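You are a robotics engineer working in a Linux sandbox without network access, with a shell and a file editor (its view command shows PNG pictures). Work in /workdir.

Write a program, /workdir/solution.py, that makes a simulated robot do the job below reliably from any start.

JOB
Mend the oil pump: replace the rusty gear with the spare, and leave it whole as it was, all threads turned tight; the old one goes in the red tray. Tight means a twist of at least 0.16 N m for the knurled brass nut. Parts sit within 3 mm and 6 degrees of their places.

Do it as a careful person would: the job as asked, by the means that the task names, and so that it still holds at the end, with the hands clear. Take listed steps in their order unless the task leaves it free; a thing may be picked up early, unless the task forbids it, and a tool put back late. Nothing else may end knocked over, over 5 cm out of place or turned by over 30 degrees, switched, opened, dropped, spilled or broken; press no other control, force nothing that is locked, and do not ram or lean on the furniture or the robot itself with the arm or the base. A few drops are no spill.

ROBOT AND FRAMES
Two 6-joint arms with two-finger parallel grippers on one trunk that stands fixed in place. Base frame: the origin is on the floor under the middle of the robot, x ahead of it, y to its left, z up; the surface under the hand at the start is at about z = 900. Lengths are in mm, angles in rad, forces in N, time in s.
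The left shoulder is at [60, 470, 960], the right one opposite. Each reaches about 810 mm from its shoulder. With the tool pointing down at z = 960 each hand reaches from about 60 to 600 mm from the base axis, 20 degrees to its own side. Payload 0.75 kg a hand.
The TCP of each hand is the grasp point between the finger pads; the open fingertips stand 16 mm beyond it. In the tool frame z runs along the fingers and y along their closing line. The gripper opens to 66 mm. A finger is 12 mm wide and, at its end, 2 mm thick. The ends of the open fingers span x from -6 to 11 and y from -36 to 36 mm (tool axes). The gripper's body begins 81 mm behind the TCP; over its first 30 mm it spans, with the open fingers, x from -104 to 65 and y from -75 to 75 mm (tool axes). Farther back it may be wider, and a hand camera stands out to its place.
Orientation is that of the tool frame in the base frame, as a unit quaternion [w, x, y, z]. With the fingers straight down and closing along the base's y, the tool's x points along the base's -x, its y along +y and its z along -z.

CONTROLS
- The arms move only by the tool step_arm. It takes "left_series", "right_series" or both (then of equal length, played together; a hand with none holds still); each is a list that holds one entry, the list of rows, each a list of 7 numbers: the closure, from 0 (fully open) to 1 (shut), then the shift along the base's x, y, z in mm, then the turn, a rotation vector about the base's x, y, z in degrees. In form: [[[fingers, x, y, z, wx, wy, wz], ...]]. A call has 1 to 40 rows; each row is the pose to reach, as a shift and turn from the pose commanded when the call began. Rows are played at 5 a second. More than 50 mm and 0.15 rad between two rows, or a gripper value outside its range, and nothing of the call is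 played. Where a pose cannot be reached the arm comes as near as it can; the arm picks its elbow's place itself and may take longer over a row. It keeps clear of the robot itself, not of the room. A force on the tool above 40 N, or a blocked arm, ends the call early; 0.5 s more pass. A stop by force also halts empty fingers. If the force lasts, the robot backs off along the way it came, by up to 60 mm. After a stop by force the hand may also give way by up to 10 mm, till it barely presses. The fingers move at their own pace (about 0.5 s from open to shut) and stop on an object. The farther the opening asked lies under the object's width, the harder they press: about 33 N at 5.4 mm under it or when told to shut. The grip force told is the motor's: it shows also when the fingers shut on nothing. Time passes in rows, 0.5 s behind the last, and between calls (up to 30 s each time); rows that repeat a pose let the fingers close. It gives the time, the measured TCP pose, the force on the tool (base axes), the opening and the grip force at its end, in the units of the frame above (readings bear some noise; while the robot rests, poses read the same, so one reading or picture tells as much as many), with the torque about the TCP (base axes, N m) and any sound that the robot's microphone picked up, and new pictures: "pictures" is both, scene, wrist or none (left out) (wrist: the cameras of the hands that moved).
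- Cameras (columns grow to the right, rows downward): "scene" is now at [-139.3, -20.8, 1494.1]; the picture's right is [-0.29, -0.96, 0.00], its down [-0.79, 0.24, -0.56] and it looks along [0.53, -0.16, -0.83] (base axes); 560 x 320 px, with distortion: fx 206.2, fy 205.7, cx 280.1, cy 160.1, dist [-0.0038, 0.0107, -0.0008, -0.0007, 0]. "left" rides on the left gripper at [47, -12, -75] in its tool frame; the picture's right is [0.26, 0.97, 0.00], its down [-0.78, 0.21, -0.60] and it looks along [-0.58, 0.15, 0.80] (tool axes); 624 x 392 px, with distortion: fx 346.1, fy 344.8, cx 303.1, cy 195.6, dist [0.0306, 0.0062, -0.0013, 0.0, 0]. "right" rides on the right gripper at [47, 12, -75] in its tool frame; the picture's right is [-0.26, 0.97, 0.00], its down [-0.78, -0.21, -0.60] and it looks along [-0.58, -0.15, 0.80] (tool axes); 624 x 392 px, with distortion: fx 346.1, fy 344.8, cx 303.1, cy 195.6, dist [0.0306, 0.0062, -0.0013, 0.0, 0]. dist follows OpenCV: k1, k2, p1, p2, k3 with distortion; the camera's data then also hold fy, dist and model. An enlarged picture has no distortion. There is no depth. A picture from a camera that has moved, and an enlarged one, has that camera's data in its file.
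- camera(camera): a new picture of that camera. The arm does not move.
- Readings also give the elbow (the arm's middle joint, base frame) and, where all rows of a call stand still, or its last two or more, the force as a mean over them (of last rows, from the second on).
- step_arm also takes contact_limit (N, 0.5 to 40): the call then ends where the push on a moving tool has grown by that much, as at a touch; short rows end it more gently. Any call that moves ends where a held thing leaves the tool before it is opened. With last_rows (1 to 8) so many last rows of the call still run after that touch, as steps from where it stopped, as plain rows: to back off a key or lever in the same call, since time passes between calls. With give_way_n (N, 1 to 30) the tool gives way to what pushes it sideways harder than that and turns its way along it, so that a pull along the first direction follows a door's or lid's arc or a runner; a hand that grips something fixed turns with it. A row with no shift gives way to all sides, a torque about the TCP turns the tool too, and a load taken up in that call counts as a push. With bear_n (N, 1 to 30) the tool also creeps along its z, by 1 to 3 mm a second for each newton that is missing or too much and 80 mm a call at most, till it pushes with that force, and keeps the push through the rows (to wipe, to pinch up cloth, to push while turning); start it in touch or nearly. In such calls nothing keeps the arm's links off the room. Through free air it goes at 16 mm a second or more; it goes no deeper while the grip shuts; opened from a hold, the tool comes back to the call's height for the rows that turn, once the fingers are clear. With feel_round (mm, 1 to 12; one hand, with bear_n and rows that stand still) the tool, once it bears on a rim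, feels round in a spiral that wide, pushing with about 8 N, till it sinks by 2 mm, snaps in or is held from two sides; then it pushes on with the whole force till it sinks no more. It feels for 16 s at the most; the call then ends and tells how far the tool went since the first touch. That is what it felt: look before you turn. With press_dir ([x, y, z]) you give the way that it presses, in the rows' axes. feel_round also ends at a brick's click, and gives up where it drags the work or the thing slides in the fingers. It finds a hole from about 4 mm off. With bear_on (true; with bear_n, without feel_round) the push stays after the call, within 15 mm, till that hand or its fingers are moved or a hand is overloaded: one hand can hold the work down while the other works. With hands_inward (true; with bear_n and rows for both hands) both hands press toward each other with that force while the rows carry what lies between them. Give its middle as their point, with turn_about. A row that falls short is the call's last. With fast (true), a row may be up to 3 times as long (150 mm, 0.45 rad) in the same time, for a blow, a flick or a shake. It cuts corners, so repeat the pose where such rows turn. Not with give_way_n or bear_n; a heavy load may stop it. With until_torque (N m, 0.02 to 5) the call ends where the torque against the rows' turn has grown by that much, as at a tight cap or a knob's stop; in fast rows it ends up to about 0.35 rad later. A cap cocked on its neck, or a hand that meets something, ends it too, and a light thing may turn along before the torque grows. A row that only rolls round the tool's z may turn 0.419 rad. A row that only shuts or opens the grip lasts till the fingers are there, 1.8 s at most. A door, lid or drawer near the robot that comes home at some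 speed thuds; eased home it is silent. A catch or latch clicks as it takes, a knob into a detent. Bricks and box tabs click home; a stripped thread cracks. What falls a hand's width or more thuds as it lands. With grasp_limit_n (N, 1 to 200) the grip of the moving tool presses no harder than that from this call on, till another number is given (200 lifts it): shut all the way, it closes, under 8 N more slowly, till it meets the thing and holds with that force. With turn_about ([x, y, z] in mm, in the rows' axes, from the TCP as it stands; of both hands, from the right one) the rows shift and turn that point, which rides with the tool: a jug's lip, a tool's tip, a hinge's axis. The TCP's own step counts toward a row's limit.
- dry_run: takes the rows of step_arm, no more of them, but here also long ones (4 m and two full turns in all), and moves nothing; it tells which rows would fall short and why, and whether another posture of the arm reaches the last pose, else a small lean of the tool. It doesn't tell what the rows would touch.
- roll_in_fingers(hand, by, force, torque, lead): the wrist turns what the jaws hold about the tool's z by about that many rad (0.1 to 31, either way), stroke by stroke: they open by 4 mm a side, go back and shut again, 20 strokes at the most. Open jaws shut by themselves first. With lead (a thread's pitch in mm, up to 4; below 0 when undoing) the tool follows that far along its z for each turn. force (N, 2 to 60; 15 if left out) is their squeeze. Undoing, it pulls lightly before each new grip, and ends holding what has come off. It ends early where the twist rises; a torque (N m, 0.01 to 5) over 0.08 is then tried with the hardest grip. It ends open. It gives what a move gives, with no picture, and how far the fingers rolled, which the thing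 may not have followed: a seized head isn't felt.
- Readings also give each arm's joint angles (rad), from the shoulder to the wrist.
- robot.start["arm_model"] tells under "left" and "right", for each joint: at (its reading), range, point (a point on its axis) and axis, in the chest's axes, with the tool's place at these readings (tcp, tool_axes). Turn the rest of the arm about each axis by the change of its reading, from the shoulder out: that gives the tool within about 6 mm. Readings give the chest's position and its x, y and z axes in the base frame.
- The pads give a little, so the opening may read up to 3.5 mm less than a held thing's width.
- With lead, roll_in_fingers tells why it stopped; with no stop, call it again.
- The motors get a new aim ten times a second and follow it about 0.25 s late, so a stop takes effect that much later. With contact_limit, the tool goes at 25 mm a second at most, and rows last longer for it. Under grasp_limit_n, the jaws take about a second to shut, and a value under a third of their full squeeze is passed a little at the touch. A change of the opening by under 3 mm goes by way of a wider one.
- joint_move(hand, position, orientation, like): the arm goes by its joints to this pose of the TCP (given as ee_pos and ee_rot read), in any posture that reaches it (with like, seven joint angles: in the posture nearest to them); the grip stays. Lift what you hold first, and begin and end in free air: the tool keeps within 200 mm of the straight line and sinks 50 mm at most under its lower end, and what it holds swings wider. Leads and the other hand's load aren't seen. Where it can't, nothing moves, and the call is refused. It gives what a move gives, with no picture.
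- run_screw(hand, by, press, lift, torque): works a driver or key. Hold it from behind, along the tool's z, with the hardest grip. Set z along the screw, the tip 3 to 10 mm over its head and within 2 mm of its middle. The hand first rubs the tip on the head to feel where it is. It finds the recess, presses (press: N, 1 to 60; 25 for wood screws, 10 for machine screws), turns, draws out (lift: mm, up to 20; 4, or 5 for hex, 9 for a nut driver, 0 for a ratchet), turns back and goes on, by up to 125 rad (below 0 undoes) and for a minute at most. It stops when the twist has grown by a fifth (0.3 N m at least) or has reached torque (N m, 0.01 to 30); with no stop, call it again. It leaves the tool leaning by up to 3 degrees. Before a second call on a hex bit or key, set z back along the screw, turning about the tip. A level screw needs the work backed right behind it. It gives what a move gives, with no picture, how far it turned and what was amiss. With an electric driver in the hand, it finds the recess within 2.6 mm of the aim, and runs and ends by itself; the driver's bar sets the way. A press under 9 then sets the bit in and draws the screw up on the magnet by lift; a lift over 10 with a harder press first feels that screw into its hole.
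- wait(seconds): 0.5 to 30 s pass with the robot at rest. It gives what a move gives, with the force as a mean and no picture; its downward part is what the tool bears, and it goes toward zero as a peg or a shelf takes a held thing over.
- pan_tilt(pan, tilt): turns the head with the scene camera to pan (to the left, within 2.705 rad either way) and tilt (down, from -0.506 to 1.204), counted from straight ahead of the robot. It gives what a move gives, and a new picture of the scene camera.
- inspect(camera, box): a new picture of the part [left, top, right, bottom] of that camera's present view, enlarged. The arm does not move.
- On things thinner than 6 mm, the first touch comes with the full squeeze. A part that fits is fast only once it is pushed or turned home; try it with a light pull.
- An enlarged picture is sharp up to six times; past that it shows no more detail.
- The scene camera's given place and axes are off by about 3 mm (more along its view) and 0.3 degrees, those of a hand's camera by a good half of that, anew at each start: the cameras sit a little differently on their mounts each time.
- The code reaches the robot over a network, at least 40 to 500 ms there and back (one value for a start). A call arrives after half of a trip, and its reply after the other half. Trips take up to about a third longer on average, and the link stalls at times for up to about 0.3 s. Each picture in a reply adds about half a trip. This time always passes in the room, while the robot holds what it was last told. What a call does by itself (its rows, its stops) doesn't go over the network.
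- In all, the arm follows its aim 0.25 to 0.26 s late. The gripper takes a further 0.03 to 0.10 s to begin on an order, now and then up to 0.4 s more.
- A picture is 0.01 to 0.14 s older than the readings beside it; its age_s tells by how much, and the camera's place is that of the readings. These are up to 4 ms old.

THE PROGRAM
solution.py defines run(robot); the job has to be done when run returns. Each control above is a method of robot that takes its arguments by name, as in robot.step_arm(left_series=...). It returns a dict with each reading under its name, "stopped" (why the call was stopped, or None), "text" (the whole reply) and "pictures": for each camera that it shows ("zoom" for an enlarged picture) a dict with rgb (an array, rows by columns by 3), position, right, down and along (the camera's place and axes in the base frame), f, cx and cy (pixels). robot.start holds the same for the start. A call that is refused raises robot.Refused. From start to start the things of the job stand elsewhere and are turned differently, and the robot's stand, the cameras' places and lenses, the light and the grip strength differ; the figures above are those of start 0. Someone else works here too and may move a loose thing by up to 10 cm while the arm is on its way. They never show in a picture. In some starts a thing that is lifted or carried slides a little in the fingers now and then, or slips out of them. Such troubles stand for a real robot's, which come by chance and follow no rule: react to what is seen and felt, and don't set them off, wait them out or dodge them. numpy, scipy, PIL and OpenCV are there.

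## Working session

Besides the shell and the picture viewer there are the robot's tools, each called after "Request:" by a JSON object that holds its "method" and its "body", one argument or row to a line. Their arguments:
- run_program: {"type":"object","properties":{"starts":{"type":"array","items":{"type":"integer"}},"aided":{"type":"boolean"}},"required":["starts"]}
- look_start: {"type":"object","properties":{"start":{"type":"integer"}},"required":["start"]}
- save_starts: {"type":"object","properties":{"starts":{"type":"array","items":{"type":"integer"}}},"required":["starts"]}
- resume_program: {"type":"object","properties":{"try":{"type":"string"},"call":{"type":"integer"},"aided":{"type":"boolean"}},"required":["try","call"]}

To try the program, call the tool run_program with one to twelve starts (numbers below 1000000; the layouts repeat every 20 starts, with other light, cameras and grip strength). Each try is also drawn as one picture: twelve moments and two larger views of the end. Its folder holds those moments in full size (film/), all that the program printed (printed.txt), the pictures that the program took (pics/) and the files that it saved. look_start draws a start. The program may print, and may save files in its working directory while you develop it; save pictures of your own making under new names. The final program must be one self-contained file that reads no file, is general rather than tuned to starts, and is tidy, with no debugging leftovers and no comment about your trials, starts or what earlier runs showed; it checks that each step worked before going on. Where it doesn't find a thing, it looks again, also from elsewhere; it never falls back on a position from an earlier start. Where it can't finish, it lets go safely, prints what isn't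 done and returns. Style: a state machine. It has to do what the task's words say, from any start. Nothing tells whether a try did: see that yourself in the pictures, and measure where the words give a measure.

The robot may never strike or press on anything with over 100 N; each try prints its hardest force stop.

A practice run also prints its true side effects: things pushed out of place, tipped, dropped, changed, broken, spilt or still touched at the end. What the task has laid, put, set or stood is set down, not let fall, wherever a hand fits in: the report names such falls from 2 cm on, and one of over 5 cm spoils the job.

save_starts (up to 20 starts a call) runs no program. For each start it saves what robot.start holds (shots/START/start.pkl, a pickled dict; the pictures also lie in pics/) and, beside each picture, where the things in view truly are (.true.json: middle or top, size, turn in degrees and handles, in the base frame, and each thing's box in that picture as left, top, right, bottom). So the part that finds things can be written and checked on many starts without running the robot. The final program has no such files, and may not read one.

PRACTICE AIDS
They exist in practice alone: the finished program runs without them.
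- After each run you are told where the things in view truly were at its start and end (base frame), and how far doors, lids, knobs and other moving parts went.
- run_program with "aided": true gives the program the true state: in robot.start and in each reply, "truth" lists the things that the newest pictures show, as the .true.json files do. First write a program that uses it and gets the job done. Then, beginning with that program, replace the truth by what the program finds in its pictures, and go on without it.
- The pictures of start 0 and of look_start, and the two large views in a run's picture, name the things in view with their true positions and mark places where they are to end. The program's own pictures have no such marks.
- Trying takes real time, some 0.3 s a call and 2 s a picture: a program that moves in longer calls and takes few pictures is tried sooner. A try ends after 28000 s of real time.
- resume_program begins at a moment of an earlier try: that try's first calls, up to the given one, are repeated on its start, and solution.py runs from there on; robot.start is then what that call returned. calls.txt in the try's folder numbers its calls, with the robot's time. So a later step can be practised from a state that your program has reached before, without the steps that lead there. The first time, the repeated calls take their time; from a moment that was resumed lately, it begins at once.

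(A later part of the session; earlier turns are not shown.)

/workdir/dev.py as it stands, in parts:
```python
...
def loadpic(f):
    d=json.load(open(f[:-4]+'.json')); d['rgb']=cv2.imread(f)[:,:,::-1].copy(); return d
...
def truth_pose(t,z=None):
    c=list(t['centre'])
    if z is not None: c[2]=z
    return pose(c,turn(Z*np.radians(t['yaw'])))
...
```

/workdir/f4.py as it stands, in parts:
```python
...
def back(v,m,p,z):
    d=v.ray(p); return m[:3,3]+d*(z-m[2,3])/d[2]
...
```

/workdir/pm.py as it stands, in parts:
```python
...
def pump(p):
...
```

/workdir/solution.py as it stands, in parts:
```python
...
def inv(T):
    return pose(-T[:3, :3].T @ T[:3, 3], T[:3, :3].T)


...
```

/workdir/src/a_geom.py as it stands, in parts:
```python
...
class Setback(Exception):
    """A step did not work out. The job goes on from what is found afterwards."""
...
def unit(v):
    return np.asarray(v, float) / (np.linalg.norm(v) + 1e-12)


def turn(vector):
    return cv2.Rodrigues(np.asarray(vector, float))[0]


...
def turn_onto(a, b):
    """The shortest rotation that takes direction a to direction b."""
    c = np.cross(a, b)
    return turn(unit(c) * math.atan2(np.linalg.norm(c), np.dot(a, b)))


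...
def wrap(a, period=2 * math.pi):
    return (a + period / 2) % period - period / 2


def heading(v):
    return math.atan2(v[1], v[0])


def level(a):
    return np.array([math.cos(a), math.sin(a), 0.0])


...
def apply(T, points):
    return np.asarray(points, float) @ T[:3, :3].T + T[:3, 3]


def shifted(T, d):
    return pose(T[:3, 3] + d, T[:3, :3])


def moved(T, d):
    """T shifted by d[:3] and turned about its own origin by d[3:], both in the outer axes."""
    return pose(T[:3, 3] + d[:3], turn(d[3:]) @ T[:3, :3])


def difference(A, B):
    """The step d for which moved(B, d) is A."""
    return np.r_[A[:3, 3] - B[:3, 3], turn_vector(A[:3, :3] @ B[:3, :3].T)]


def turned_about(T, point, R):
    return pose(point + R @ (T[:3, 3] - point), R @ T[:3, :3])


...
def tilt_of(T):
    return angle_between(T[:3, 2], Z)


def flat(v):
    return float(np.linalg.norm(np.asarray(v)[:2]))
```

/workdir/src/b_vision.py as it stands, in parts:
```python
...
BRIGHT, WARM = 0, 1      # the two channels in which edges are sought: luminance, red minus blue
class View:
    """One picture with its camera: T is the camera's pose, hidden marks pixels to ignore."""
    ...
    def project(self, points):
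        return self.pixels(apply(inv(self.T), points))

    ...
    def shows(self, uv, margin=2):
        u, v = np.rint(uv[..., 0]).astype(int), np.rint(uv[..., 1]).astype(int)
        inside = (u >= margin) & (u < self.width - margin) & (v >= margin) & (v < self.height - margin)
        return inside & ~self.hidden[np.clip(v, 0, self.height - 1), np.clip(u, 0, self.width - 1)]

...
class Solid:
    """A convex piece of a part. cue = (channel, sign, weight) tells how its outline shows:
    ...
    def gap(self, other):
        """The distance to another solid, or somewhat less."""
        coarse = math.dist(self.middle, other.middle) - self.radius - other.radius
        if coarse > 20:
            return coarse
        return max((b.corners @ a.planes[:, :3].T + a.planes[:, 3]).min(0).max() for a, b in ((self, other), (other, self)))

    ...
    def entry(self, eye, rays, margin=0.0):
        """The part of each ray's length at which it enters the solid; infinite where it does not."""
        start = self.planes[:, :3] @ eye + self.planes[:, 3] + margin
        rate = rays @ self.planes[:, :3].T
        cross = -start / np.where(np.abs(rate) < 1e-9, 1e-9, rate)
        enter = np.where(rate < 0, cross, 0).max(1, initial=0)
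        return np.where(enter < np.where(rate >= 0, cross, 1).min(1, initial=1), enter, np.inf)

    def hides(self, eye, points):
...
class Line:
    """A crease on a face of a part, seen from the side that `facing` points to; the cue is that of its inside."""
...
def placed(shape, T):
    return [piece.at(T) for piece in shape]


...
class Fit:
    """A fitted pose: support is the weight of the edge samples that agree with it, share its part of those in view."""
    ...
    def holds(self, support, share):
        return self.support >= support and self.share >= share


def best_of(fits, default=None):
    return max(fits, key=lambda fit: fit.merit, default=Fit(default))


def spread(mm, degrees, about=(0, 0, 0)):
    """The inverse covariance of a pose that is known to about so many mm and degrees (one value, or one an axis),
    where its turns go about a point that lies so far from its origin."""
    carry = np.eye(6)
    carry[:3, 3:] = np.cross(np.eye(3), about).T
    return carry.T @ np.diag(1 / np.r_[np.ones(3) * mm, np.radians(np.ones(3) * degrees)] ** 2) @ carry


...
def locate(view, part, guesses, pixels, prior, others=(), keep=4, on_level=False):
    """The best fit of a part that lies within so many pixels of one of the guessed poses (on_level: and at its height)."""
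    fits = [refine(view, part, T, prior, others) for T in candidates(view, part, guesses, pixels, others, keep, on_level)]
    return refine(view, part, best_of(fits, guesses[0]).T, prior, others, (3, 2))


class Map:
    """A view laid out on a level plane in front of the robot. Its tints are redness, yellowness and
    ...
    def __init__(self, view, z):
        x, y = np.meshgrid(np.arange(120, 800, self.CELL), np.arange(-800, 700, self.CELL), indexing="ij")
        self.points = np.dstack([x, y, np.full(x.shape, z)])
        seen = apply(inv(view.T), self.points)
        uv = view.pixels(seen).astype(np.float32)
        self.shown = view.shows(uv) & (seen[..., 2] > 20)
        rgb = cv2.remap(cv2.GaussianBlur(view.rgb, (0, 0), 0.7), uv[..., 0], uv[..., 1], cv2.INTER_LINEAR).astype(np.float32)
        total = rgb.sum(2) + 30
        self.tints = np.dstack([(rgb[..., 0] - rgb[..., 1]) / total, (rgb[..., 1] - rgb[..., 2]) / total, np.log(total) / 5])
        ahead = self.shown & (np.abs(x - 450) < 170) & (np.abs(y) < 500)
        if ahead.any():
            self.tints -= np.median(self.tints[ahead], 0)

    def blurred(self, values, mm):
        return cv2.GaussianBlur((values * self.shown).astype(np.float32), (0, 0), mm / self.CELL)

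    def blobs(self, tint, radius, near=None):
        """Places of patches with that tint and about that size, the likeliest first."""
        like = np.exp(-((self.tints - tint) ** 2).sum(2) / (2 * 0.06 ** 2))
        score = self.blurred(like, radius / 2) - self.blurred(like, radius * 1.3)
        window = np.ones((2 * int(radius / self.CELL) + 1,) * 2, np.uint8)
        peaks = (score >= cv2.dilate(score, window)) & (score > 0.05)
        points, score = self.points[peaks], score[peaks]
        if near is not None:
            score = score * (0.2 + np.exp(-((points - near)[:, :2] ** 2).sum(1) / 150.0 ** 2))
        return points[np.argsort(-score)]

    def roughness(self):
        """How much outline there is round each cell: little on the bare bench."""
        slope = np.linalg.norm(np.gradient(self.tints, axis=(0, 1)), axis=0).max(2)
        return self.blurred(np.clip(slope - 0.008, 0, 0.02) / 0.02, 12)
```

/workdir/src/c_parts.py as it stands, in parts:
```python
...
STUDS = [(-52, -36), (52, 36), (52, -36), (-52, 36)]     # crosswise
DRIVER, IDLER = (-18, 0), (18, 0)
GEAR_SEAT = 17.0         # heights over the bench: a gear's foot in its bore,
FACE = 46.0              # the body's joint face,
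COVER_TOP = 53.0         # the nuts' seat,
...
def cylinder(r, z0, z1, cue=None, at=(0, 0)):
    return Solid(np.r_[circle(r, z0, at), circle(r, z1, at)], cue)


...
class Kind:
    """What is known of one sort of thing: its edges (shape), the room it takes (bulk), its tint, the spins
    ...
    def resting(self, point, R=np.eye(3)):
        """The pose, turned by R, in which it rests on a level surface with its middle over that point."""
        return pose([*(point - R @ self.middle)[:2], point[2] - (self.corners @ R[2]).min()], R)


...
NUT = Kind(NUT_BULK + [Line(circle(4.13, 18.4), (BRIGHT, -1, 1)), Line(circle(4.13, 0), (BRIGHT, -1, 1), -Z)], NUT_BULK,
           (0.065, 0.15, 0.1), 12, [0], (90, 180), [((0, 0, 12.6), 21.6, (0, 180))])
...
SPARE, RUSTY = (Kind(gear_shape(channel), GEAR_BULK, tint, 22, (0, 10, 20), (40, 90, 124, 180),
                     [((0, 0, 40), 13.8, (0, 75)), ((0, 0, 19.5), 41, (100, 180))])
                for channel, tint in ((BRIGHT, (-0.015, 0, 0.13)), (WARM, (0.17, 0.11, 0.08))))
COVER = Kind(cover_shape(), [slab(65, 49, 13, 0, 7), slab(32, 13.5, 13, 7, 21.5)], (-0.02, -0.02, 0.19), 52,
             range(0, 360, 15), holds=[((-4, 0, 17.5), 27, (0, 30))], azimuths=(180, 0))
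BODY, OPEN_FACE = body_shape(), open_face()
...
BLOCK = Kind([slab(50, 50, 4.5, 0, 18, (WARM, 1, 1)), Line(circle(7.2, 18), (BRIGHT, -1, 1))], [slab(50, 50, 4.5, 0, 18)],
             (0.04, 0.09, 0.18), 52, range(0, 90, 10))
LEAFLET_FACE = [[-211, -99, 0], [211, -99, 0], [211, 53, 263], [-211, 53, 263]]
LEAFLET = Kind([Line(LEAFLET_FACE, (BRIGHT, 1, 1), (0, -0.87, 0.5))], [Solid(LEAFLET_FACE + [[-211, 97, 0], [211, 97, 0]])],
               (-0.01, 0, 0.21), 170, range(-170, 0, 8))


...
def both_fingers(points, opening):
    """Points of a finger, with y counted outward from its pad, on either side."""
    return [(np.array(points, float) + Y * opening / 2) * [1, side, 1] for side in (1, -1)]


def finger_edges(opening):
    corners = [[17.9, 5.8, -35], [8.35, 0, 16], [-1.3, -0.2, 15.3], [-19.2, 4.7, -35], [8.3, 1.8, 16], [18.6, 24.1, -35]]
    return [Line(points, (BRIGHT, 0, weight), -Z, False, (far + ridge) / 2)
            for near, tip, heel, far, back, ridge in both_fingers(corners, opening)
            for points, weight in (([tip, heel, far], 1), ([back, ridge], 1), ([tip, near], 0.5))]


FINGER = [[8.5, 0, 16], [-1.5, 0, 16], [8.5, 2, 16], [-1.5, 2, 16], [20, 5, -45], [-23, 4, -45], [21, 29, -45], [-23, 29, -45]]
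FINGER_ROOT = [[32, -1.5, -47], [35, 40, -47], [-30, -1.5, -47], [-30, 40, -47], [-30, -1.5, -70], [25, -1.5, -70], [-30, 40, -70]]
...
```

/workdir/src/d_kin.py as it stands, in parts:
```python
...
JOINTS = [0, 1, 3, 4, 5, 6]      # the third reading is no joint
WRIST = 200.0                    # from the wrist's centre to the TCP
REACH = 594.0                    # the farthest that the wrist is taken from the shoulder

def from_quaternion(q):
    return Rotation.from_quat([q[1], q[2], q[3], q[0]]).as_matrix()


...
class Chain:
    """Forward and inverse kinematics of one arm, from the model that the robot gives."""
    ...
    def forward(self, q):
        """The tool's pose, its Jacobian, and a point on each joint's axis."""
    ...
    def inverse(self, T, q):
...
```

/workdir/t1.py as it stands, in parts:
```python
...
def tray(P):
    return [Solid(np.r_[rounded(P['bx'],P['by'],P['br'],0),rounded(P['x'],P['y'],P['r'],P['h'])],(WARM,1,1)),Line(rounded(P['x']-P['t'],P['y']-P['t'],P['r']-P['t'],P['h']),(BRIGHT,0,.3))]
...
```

View /workdir/v/a.png

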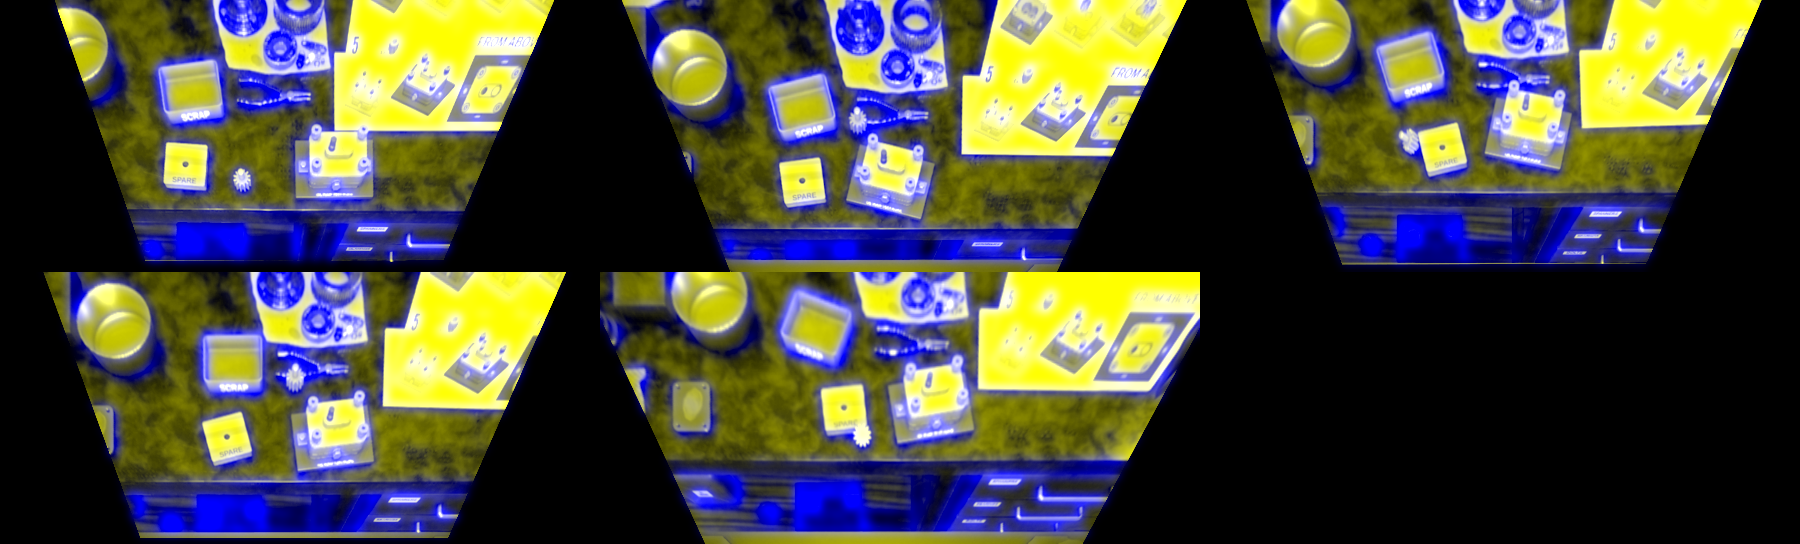

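```bash
cd /workdir && python3 - <<'E'
s=open('src/b_vision.py').read()
a=s.index('    def blobs(self'); b=s.index('    def roughness(self')
s=s[:a]+'''    def blobs(self, tint, radius, known, near=None):
        """Places of patches with that tint and about that size, the likeliest first.
        What the known solids account for counts less."""
        off = np.minimum(self.tints - tint, [1, 1, 0.03])
        like = np.exp(-(off ** 2).sum(2) / (2 * 0.06 ** 2))
        score = self.blurred(like, radius / 2) - self.blurred(like, radius * 1.3)
        window = np.ones((2 * int(radius / self.CELL) + 1,) * 2, np.uint8)
        peaks = (score >= cv2.dilate(score, window)) & (score > 0.04)
        points, score = self.points[peaks], score[peaks]
        score[np.any([solid.hides(self.eye, points) for solid in known] or [score < 0], 0)] *= 0.4
        if near is not None:
            score = score * (0.2 + np.exp(-((points - near)[:, :2] ** 2).sum(1) / 150.0 ** 2))
        return points[np.argsort(-score)]

'''+s[b:]
s=s.replace("        seen = apply(inv(view.T), self.points)\n        uv = view.pixels(seen).astype","        self.eye = view.T[:3, 3]\n        seen = apply(inv(view.T), self.points)\n        uv = view.pixels(seen).astype")
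s+='''
    def brink(self, point):
        """The bench's front edge before a point on it, where the lit top ends: (a point of the edge, the way inward)."""
        out, side = np.meshgrid(np.arange(60, 300, self.CELL), np.arange(-250, 400, 5.0), indexing="ij")
        profiles = []
        for inward in map(level, np.arange(-20, 21, 2) * DEG):
            at = point - out[..., None] * inward + side[..., None] * np.cross(Z, inward)
            cell = ((at - self.points[0, 0]) / self.CELL).astype(np.float32)
            light = cv2.remap(self.tints[..., 2], cell[..., 1], cell[..., 0], cv2.INTER_LINEAR, borderMode=cv2.BORDER_REPLICATE)
            profiles.append((np.median(light, 1), inward))
        profile, inward = max(profiles, key=lambda p: (np.diff(p[0]) ** 2).sum())
        dark = profile < np.median(profile[:10]) - 0.035
        return point - out[dark.argmax(), 0] * inward, inward
'''
open('src/b_vision.py','w').write(s)
s=open('src/c_parts.py').read()
s=s.replace('''LEAFLET_FACE = [[-211, -99, 0], [211, -99, 0], [211, 53, 263], [-211, 53, 263]]
LEAFLET = Kind([Line(LEAFLET_FACE, (BRIGHT, 1, 1), (0, -0.87, 0.5))], [Solid(LEAFLET_FACE + [[-211, 97, 0], [211, 97, 0]])],
               (-0.01, 0, 0.21), 170, range(-170, 0, 8))
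''','''LEAFLET = Kind([Line([[-211, -99, 0], [211, -99, 0], [211, 53, 263], [-211, 53, 263]], (BRIGHT, 1, 1), (0, -0.87, 0.5))],
               [Solid([[x, y, z] for x in (-222, 222) for y, z in ((-110, 0), (48, 274), (108, 0))])],
               (-0.01, 0, 0.21), 170, range(-170, 0, 8))
''')
open('src/c_parts.py','w').write(s)
s=open('src/d_kin.py').read()
s=s.replace("REACH = 594.0 ","REACH = 595.0 ")
open('src/d_kin.py','w').write(s)
E
cat > src/e_arm.py <<'E'


def attitude(bearing, lean=0.0):
    """Fingers down with the hand's camera looking toward the bearing; a lean tips the fingers that way too."""
    return turn(Z * bearing) @ turn(-Y * lean) @ np.diag([-1.0, 1, -1])


def slant_of(T):
    """The turn that takes fingers that point straight down to those of the tool at T."""
    return turn_onto(-Z, T[:3, 2])


def backed(T, mm):
    return T @ pose(-Z * mm)


class Arm:
    """One soft arm. All poses are true poses in the world: W takes the motors' reading there, and is
    kept up to date by the hand's camera. Commands carry extra for the joints' sag and friction."""

    def __init__(self, robot, side):
        self.robot, self.side = robot, side
        self.chain = Chain(robot.start, side)
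        self.W = np.eye(4)
        self.bias = np.zeros(6)         # learnt extra for each joint
        self.note(robot.start)
        self.resync()
        self.opening = 66.0
        view = View(robot.start["pictures"][side])
        self.mount, self.calibration = inv(self.read) @ view.T, Fit(pose())
        self.calibrate(view)

    def calibrate(self, view):
        """Finds the camera's true place on the hand from where its picture shows the fingers."""
        view.T = self.mount
        fit = locate(view, finger_edges(self.width), [pose(Z * z) for z in (-4, -2, 0, 2, 4)], 22, spread(3, 0.1), keep=5)
        if fit.holds(120, 0.5) and fit.merit > self.calibration.merit:
            self.mount, self.calibration = inv(fit.T) @ self.mount, fit

    def note(self, reply):
        s = self.side
        self.read = pose(reply[s + "_ee_pos"], from_quaternion(reply[s + "_ee_rot"]))
        self.q = self.chain.inverse(self.read, np.array(reply[s + "_joint angles"])[JOINTS])
        self.width = reply[s + "_gripper_width"]
        self.force, self.torque = np.array(reply[s + "_wrist_force"]), np.array(reply[s + "_torque"])

    def resync(self):
        """Takes the measured pose as the commanded one, as the robot does after a stop."""
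        self.command, self.goal, self.slide = self.read, self.q, np.zeros(6)

    @property
    def pose(self):
        return self.W @ self.read

    @property
    def target(self):
        return self.W @ self.chain.forward(self.goal)[0]

    def radial(self, T):
        return heading(T[:3, 3] - self.chain.shoulder)

    def roll(self, T):
        """The bearing of the tool at T, counted from the direction in which the arm reaches out."""
        return wrap(heading(-slant_of(T).T @ T[:3, 0]) - self.radial(T))

    def stretch(self, T):
        """The distance from the shoulder to the wrist with the tool at T."""
        return math.dist(apply(inv(self.W) @ T, -Z * WRIST), self.chain.shoulder)

    def joints_for(self, T):
        return self.chain.inverse(inv(self.W) @ T, [self.radial(T), 0.3, 0.9, 0, 1.8, -self.roll(T)])

    def reaches(self, T):
        if not 220 < self.stretch(T) <= REACH:
            return False
        q = self.joints_for(T)
        return q[4] > 0.35 and np.all(q > self.chain.range[:, 0] + 0.06) and np.all(q < self.chain.range[:, 1] - 0.06)

    def leant_into_reach(self, T):
        axis = np.cross(level(self.radial(T)), Z)
        for lean in np.arange(0, 50) * DEG:
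            leant = turned_about(T, T[:3, 3], turn(axis * lean))
            if self.stretch(leant) <= REACH + 3:
                break
        return leant

    def command_for(self, q, slide):
        """The command that holds the joints at q against their sag, and pulls them on against
        their friction in the directions that slide gives."""
        out = np.linalg.norm((self.chain.forward(q)[2] - self.chain.shoulder)[:, :2], axis=1)
        sag = np.array([0, 0.039 * out[4], 0.028 * (out[4] - out[2]), 0, 0, 0]) * 1e-3
        friction = np.array([2.5, 0.026 * out[4], 8.5, 3, 4, 3.5]) * 1e-3
        return self.chain.forward(q - sag + friction * slide + self.bias)[0]

    def commands(self, poses):
        """The commands that lead the tool through the poses."""
        out = []
        for T in poses:
            q = self.chain.inverse(inv(self.W) @ T, self.goal)
            self.slide = np.clip(self.slide + (q - self.goal) / 0.002, -0.8, 0.8)
            self.goal = q
            out.append(self.command_for(q, self.slide))
        return out

    def play(self, commands, **options):
        """Plays the commands in turn, with steps between those that lie too far apart for one row."""
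        most, path = (0.44 if options.get("fast") else 0.145), []
        for T in commands:
            path += self.line(T, 48, path[-1] if path else self.command, most)
        for first in range(0, len(path), 40):
            steps = [difference(T, self.command) for T in path[first:first + 40]]
            rows = [[1 - self.opening / 66, *map(float, d[:3]), *map(float, np.degrees(d[3:]))] for d in steps]
            reply = self.robot.step_arm(**{self.side + "_series": [rows]}, **options)
            self.note(reply)
            self.command = path[first + len(rows) - 1]
            if reply["stopped"]:
                self.resync()
                raise Setback(f"the {self.side} arm stopped: {reply['stopped']}")

    def line(self, T, step, start=None, most_turn=0.12):
        start = self.target if start is None else start
        d = difference(T, start)
        rows = int(max(np.linalg.norm(d[:3]) / step, np.linalg.norm(d[3:]) / most_turn)) + 1
        return [moved(start, d * (k + 1) / rows) for k in range(rows)]

    def move(self, T, step=15.0):
        self.play(self.commands(self.line(T, step)))

    def error(self, T, point=(0, 0, 0)):
        """How far a point that rides with the tool is from where it would be with the tool at T."""
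        return apply(T, point) - apply(self.pose, point)

    def settle(self, T, across=1.0, along=2.0, point=(0, 0, 0), above=5.0, tries=4):
        """Brings the tool to T, to within so many mm across and along the vertical if it can. It comes
        down the last bit in a dying shake of all joints, after which friction holds none of them back."""
        signs = np.array([1.5, 1.2, -1.25, 2, 1.7, 1.7])
        for _ in range(tries):
            commands = self.commands(self.line(shifted(T, Z * above), 12.0))
            for k, size in enumerate([*np.linspace(1.8, 0.5, 8), 0]):
                self.goal = self.chain.inverse(inv(self.W) @ shifted(T, Z * above * max(0, 1 - k / 4)), self.goal)
                commands.append(self.command_for(self.goal, signs * size * (-1) ** k))
            self.slide = np.zeros(6)
            self.play(commands)
            miss = self.error(T, point)
            print("      settle", miss, np.degrees(difference(T, self.pose)[3:]), "bias", self.bias * 1e3)  #dev
            if flat(miss) < across and abs(miss[2]) < along:
                return
            self.bias = np.clip(self.bias + 0.6 * (self.goal - self.q), -0.03, 0.03)

    def lower(self, T, push, step=3.0):
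        """Down to T in small steps. Returns True where it meets something first, and then stops pressing."""
        free = self.force[2]
        for k, next_pose in enumerate(self.line(T, step)):
            self.play(self.commands([next_pose]))
            print("      lower", self.error(next_pose), self.force, round(self.pose[2, 3] - T[2, 3], 1))  #dev
            if self.force[2] - free > push:
                self.goal, self.slide = self.q, np.zeros(6)
                self.play([self.command_for(self.goal, self.slide)])
                return True
        return False

    def fingers(self, opening, squeeze=200):
        self.opening = float(np.clip(opening, 0, 66))
        self.play([self.command], grasp_limit_n=squeeze)

    def look(self):
        view = View(self.robot.camera(camera=self.side)["pictures"][self.side])
        if not self.calibration.support:
            self.calibrate(view)
        view.T = self.pose @ self.mount
        mask = np.zeros(view.hidden.shape, np.uint8)
        for corners in both_fingers(FINGER, self.width) + both_fingers(FINGER_ROOT, self.width):
            uv = view.pixels(apply(inv(self.mount), corners))
            cv2.fillConvexPoly(mask, cv2.convexHull(uv.astype(np.int32)), 1)
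        view.hidden = cv2.dilate(mask, np.ones((7, 7), np.uint8)) > 0
        return view
E
cat > src/f_bench.py <<'E'


# ---------------------------------------------------------------- what is where

class Place(Enum):
    UNKNOWN = auto()
    BENCH = auto()
    HAND = auto()
    PUMP = auto()
    TRAY = auto()


class Thing:
    def __init__(self, name, kind, seat=None):
        self.name, self.kind, self.place = name, kind, Place.UNKNOWN
        self.seat = seat        # its pose in the pump's frame, when it is fitted
        self.T = None           # where it was last known to be
        self.held = None        # its pose in the tool frame, while a hand has it
        self.tight = False

    @property
    def middle(self):
        return apply(self.T, self.kind.middle)


class Bench:
    """The things of the job and those that stand in its way, and how to find them in pictures."""

    def __init__(self, robot):
        self.robot = robot
        self.pump, self.tray = Thing("pump", PUMP), Thing("red tray", TRAY)
        self.leaflet, self.block = Thing("leaflet", LEAFLET), Thing("block", BLOCK)
        self.cover = Thing("cover", COVER, pose(Z * FACE))
        self.rusty, self.spare = (Thing(name, kind, pose([*IDLER, GEAR_SEAT])) for name, kind in (("rusty gear", RUSTY), ("spare", SPARE)))
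        self.nuts = [Thing(f"nut {k + 1}", NUT, pose([*at, COVER_TOP])) for k, at in enumerate(STUDS)]
        self.things = [self.pump, self.tray, self.leaflet, self.block, self.cover, self.rusty, self.spare, *self.nuts]
        self.scene = self.ground = self.edge = None

    def seat(self, thing, rise=0.0):
        return shifted(self.pump.T @ thing.seat, Z * rise)

    def rise(self, thing):
        return thing.T[2, 3] - self.seat(thing)[2, 3]

    def solids(self, *but):
        return [solid for thing in self.things if thing not in but and thing.place not in (Place.UNKNOWN, Place.HAND)
                for solid in placed(thing.kind.bulk, thing.T)]

    def pump_edges(self, but=None):
        """The pump as it now stands, in its own frame, and the things that this takes in."""
        fitted = [t for t in (self.cover, *self.nuts) if t.place is Place.PUMP and t is not but]
        shape = BODY + (OPEN_FACE if self.cover.place is not Place.PUMP else [])
        for thing in fitted:
            shape = shape + placed(thing.kind.shape, inv(self.pump.T) @ thing.T)
        return shape, [self.pump, *fitted]

    def floor_under(self, point, solids):
        top = np.array([*point[:2], BENCH + 60])
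        return top[2] - 60 * min([1, *(solid.entry(top, np.array([-60 * Z]))[0] for solid in solids)])

    def identify(self, view, thing, point, mm, loose):
        """Tries a thing, in each way that it can rest, within so many mm of where the view shows a point.
        Loose tells how far off the view's own pose may be, in mm and degrees."""
        kind, eye, others = thing.kind, view.T[:3, 3], self.solids(thing)
        supports = []
        for z in BENCH + np.array([0, 4, 11, 18, FACE, COVER_TOP]):
            under = eye + (point - eye) * (z + kind.middle[2] - eye[2]) / (point[2] - eye[2])
            if z == BENCH or (kind.holds and abs(self.floor_under(under, others) - z) < 2):
                supports.append([*under[:2], z])
        pixels = min(mm * view.f[0] / math.dist(eye, point), 60)
        best = Fit(None)
        for tilts, give in (([0], 0), (kind.tilts, 8)):
            turns = [turn(level(toward) * tilt) @ turn(Z * spin) for tilt in tilts for spin in kind.spins
                     for toward in np.arange(0, 360, 30 if 0 < tilt < math.pi else 360) * DEG]
            if turns and best.share < 0.65:
                prior = spread((15, 15, loose[0] + give / 4), (loose[1] + give, loose[1] + give, 12))
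                guesses = [kind.resting(np.array(support), R) for support in supports for R in turns]
                best = best_of([best, locate(view, kind.shape, guesses, pixels, prior, others, 4 + give // 2, on_level=True)])
        print(f"    identify {thing.name} at {point.round()}: {best.support:.0f} {best.share:.2f}", apply(best.T, kind.middle) if best.support else "", round(tilt_of(best.T) / DEG) if best.support else "")  #dev
        return best

    def search(self, view, thing, close_up, loose, patches=5):
        """Looks for a thing where the view has patches of its tint; close_up(point) gives a view of each."""
        kind, near = thing.kind, None if thing.T is None else thing.middle
        twins = [t.middle for t in self.things if t is not thing and t.kind.bulk is kind.bulk and t.place not in (Place.UNKNOWN, Place.HAND)]
        fits = []
        for point in Map(view, BENCH + kind.middle[2]).blobs(kind.tint, kind.radius, self.solids(thing), near)[:patches]:
            fit = self.identify(close_up(point), thing, point, 12 + 0.6 * kind.radius, loose)
            if fit.holds(25, 0.45) and all(math.dist(apply(fit.T, kind.middle), twin) > kind.radius for twin in twins):
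                fits.append(fit)
                if fit.share > 0.6:
                    break
        if fits:
            self.found(thing, max(fits, key=lambda fit: fit.share).T)
        return bool(fits)

    def found(self, thing, T):
        thing.T, thing.place = T, Place.BENCH
        if tilt_of(T) < 5 * DEG:
            thing.T = turned_about(T, thing.middle, turn_onto(T[:3, 2], Z))
        if thing is self.rusty and self.tray.place is Place.BENCH:
            if np.all(np.abs(apply(inv(self.tray.T), thing.middle)) < (58, 44, 34)):
                thing.place = Place.TRAY

    def face(self, pan=0.0, tilt=0.85):
        self.scene = View(self.robot.pan_tilt(pan=pan, tilt=tilt)["pictures"]["scene"])

    def enlarged(self, point, zoom):
        half = np.array([self.scene.width, self.scene.height]) / zoom / 2
        middle = np.clip(self.scene.project(point), half, [self.scene.width, self.scene.height] - half)
        box = [int(round(v)) for v in (*(middle - half), *(middle + half))]
        return View(self.robot.inspect(camera="scene", box=box)["pictures"]["zoom"])

    def scan(self, thing):
        """Looks for a thing with the head's camera, as it now faces."""
        zoom = min(6.0, 300 / thing.kind.radius)
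        return self.search(self.scene, thing, lambda point: self.enlarged(point, zoom), (1.0, 0.5))

    def chart(self):
        """Notes the bench's front edge and where it is cluttered."""
        self.ground = Map(self.scene, BENCH)
        self.edge = self.ground.brink(self.pump.T[:3, 3])

    def depth(self, points):
        """How far points lie in from the bench's front edge."""
        return (points - self.edge[0]) @ self.edge[1]

    def spots(self, thing, wish):
        """Free spots on the bench for a thing; those come first for which wish(points) is least."""
        radius, solids = thing.kind.radius, self.solids(thing)
        window = np.ones((2 * int(radius / Map.CELL) + 1,) * 2, np.uint8)
        clutter = cv2.dilate(self.ground.roughness() + ~self.ground.shown, window)[::5, ::5].ravel()
        points = self.ground.points[::5, ::5].reshape(-1, 3)
        depth = self.depth(points) - radius
        cost = wish(points) + 150 * clutter + 1.5 * np.maximum(0, 70 - depth - radius)
        disc = cylinder(radius, 0, 20)
        for k in np.argsort(cost):
            if 18 < depth[k] < 200 and all(disc.at(pose(points[k])).gap(solid) > 20 for solid in solids):
                yield points[k]

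    def rests(self, thing, point, held, lying=False):
        """The poses in which a thing may be let go at a spot: upright or, if lying will do, on its side."""
        kind, solids = thing.kind, self.solids(thing)
        closing = unit(held[1, :3] * [1, 1, 0])
        tilts = [0] + [10, -10] * bool(len(kind.tilts)) + [90, -90, 100, -100] * lying
        poses = [kind.resting(point, turn(Z * yaw * DEG) @ turn(closing * tilt * DEG)) for tilt in tilts for yaw in range(0, 360, 15)]
        if kind is COVER:
            poses = [T for T in poses if self.depth(apply(T, kind.corners)).min() > 12
                     and all(kind.bulk[0].at(T).gap(solid) > 15 for solid in solids)]
        return poses
E
cat > t4.py <<'E'
from dev import *
import time
TR=pickle.load(open('truth.pkl','rb'))
class Fake:
    def __init__(s,run): s.run=run
    def pan_tilt(s,**k): return {'pictures':{'scene':loadpic(s.run+'/pics/003_scene.png')}}
for run in sorted(glob.glob('runs/011_*')):
    s=int(run.split('start')[1]); t=TR[s]; b=Bench(Fake(run)); b.face(); b.pump.T=truth_pose(t['oil pump body'],900); b.chart(); print(s,b.edge, b.edge[0][0])
for run in ('011_start4','011_start5','012_start1','012_start12','012_start19'):
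    s=int(run.split('start')[1]); t=TR[s]; b=Bench(Fake('runs/'+run)); b.face()
    zs=[View(loadpic(f)) for f in sorted(glob.glob(f'runs/{run}/pics/*zoom.png'))]
    def enl(p,z):
        ok=[v for v in zs if v.f[0]<z*210*1.3 and v.shows(v.project(p),60)]
        return max(ok,key=lambda v:v.f[0]) if ok else b.scene
    b.enlarged=enl; print(run)
    for th,n in ((b.pump,'oil pump body'),(b.leaflet,'leaflet'),(b.tray,'red tray'),(b.block,'spare part block'),(b.spare,'spare')):
        t0=time.time(); ok=b.scan(th); print('  ',n,ok,(th.middle[:2]-t[n]['centre'][:2],round(heading(th.T[:3,0])/DEG),t[n]['yaw']) if ok and n in t else '',round(time.time()-t0,1))
E
python3 t4.py
```

```text
0 (array([ 269., -100.,  900.]), array([1., 0., 0.])) 269.0
1 (array([ 315.5, -118. ,  900. ]), array([1., 0., 0.])) 315.5
11 (array([278., -92., 900.]), array([1., 0., 0.])) 278.0
12 (array([ 271., -130.,  900.]), array([1., 0., 0.])) 271.0
13 (array([268.5, -34. , 900. ]), array([1., 0., 0.])) 268.5
14 (array([ 221., -158.,  900.]), array([1., 0., 0.])) 221.0
19 (array([ 325., -127.,  900.]), array([1., 0., 0.])) 325.0
2 (array([ 271., -118.,  900.]), array([1., 0., 0.])) 271.0
4 (array([ 270., -130.,  900.]), array([1., 0., 0.])) 270.0
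5 (array([224., -28., 900.]), array([1., 0., 0.])) 224.0
8 (array([ 225.5, -126. ,  900. ]), array([1., 0., 0.])) 225.5
9 (array([ 330.68, -136.07,  900.  ]), array([0.99, 0.1 , 0.  ])) 330.68476307896583
011_start4
    identify pump at [ 370. -138.  944.]: 315 0.84 [ 368.2  -134.7   943.68] 0
   oil pump body True (array([-1.8, -4.7]), -89, -89.0) 2.2
    identify leaflet at [ 568. -330. 1037.]: 113 0.91 [ 571.74 -348.71 1037.68] 0
   leaflet True (array([ 2.74, -6.71]), -91, -90.0) 0.3
    identify red tray at [558. 208. 915.]: 114 0.89 [549.23 211.91 914.73] 0
   red tray True (array([ 1.23, -5.09]), 98, -82.0) 0.4
    identify block at [380. 232. 909.]: 89 0.85 [375.78 229.3  907.76] 1
   spare part block True (array([ 3.78, -2.7 ]), -4, -94.0) 0.3
    identify spare at [332.  90. 924.]: 148 0.78 [330.51  89.08 924.19] 0
   spare True (array([-1.49, -4.92]), 16, -134.0) 0.3
011_start5
    identify pump at [338. -30. 944.]: 326 0.85 [336.33 -27.27 943.04] 0
   oil pump body True (array([2.33, 0.73]), -104, -104.0) 1.6
    identify leaflet at [ 498. -375. 1037.]: 88 0.97 [ 509.56 -419.41 1037.  ] 0
   leaflet True  0.4
    identify red tray at [518. 182. 915.]: 105 0.88 [510.1  184.64 914.88] 0
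   red tray True (array([3.1 , 0.64]), 104, -76.0) 0.2
    identify block at [342. 190. 909.]: 83 0.84 [335.59 188.28 908.55] 1
   spare part block True (array([3.59, 1.28]), 8, -82.0) 0.2
    identify spare at [478.  55. 924.]: 119 0.78 [471.64  51.11 924.04] 0
   spare True (array([0.64, 0.11]), -5, -155.0) 0.3
012_start1
    identify pump at [ 458. -118.  944.]: 276 0.81 [ 455.61 -120.15  943.23] 0
   oil pump body True (array([-7.39, -2.15]), -102, -102.0) 1.3
    identify leaflet at [ 542. -400. 1037.]: 105 0.88 [ 583.42 -463.36 1037.81] 0
   leaflet True (array([-4.58, -1.36]), -89, -88.0) 0.2
    identify red tray at [620. 162. 915.]: 61 0.87 [609.33 164.55 915.11] 0
   red tray True (array([-8.67, -3.45]), 107, -73.0) 0.2
    identify block at [422.  92. 909.]: 120 0.62 [410.87  89.35 910.74] 0
   spare part block True (array([-11.13,  -3.65]), 14, -76.0) 0.3
    identify spare at [428. 170. 924.]: 111 0.65 [423.37 168.4  923.59] 40
   spare True (array([-10.63,  -3.6 ]), -1, -100.0) 3.0
012_start12
    identify pump at [ 378. -135.  944.]: 287 0.80 [ 377.08 -130.74  941.39] 0
   oil pump body True (array([ 1.08, -0.74]), -83, -83.0) 2.2
    identify leaflet at [ 530. -422. 1037.]: 75 0.96 [ 556.56 -473.67 1037.  ] 0
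   leaflet True  0.4
    identify red tray at [558. 110. 915.]: 104 0.85 [550.43 111.09 913.67] 1
   red tray True (array([-1.57, -1.91]), 90, -89.0) 0.3
    identify block at [380. 130. 909.]: 64 0.64 [371.28 127.44 909.38] 0
   spare part block True (array([-1.72, -1.56]), 15, -75.0) 0.2
    identify spare at [510. -35. 924.]: 117 0.72 [507.34 -37.54 923.9 ] 0
   spare True (array([-3.66, -0.54]), 18, 48.0) 0.4
012_start19
    identify pump at [ 452. -128.  944.]: 450 0.77 [ 445.73 -126.4   946.56] 1
   oil pump body True (array([0.73, 0.6 ]), -80, -81.0) 3.5
    identify leaflet at [ 528. -362. 1037.]: 87 0.92 [ 602.05 -461.84 1037.21] 1
   leaflet True (array([ 9.05, -2.84]), -91, -91.0) 0.4
    identify red tray at [642. 145. 915.]: 44 0.80 [634.08 152.1  915.17] 0
   red tray True (array([9.08, 3.1 ]), 69, -111.0) 0.3
    identify block at [452.  90. 909.]: 85 0.57 [443.11  85.45 909.32] 2
    identify block at [460. 462. 909.]: 5 0.18 [445.27 421.86 908.97] 0
    identify block at [ 350. -705.  909.]: 15 0.48 [ 374.85 -762.94  908.99] 0
    identify block at [798. 452. 909.]: 10 0.32 [819.48 470.61 909.03] 0
    identify block at [228. 698. 909.]: 10 0.26 [231.75 682.63 909.03] 0
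   spare part block True (array([5.11, 1.45]), 5, -84.0) 1.0
    identify spare at [370.  42. 924.]: 124 0.91 [367.47  40.58 925.42] 40
   spare True (array([-0.53,  0.58]), 22, 129.0) 3.6
```

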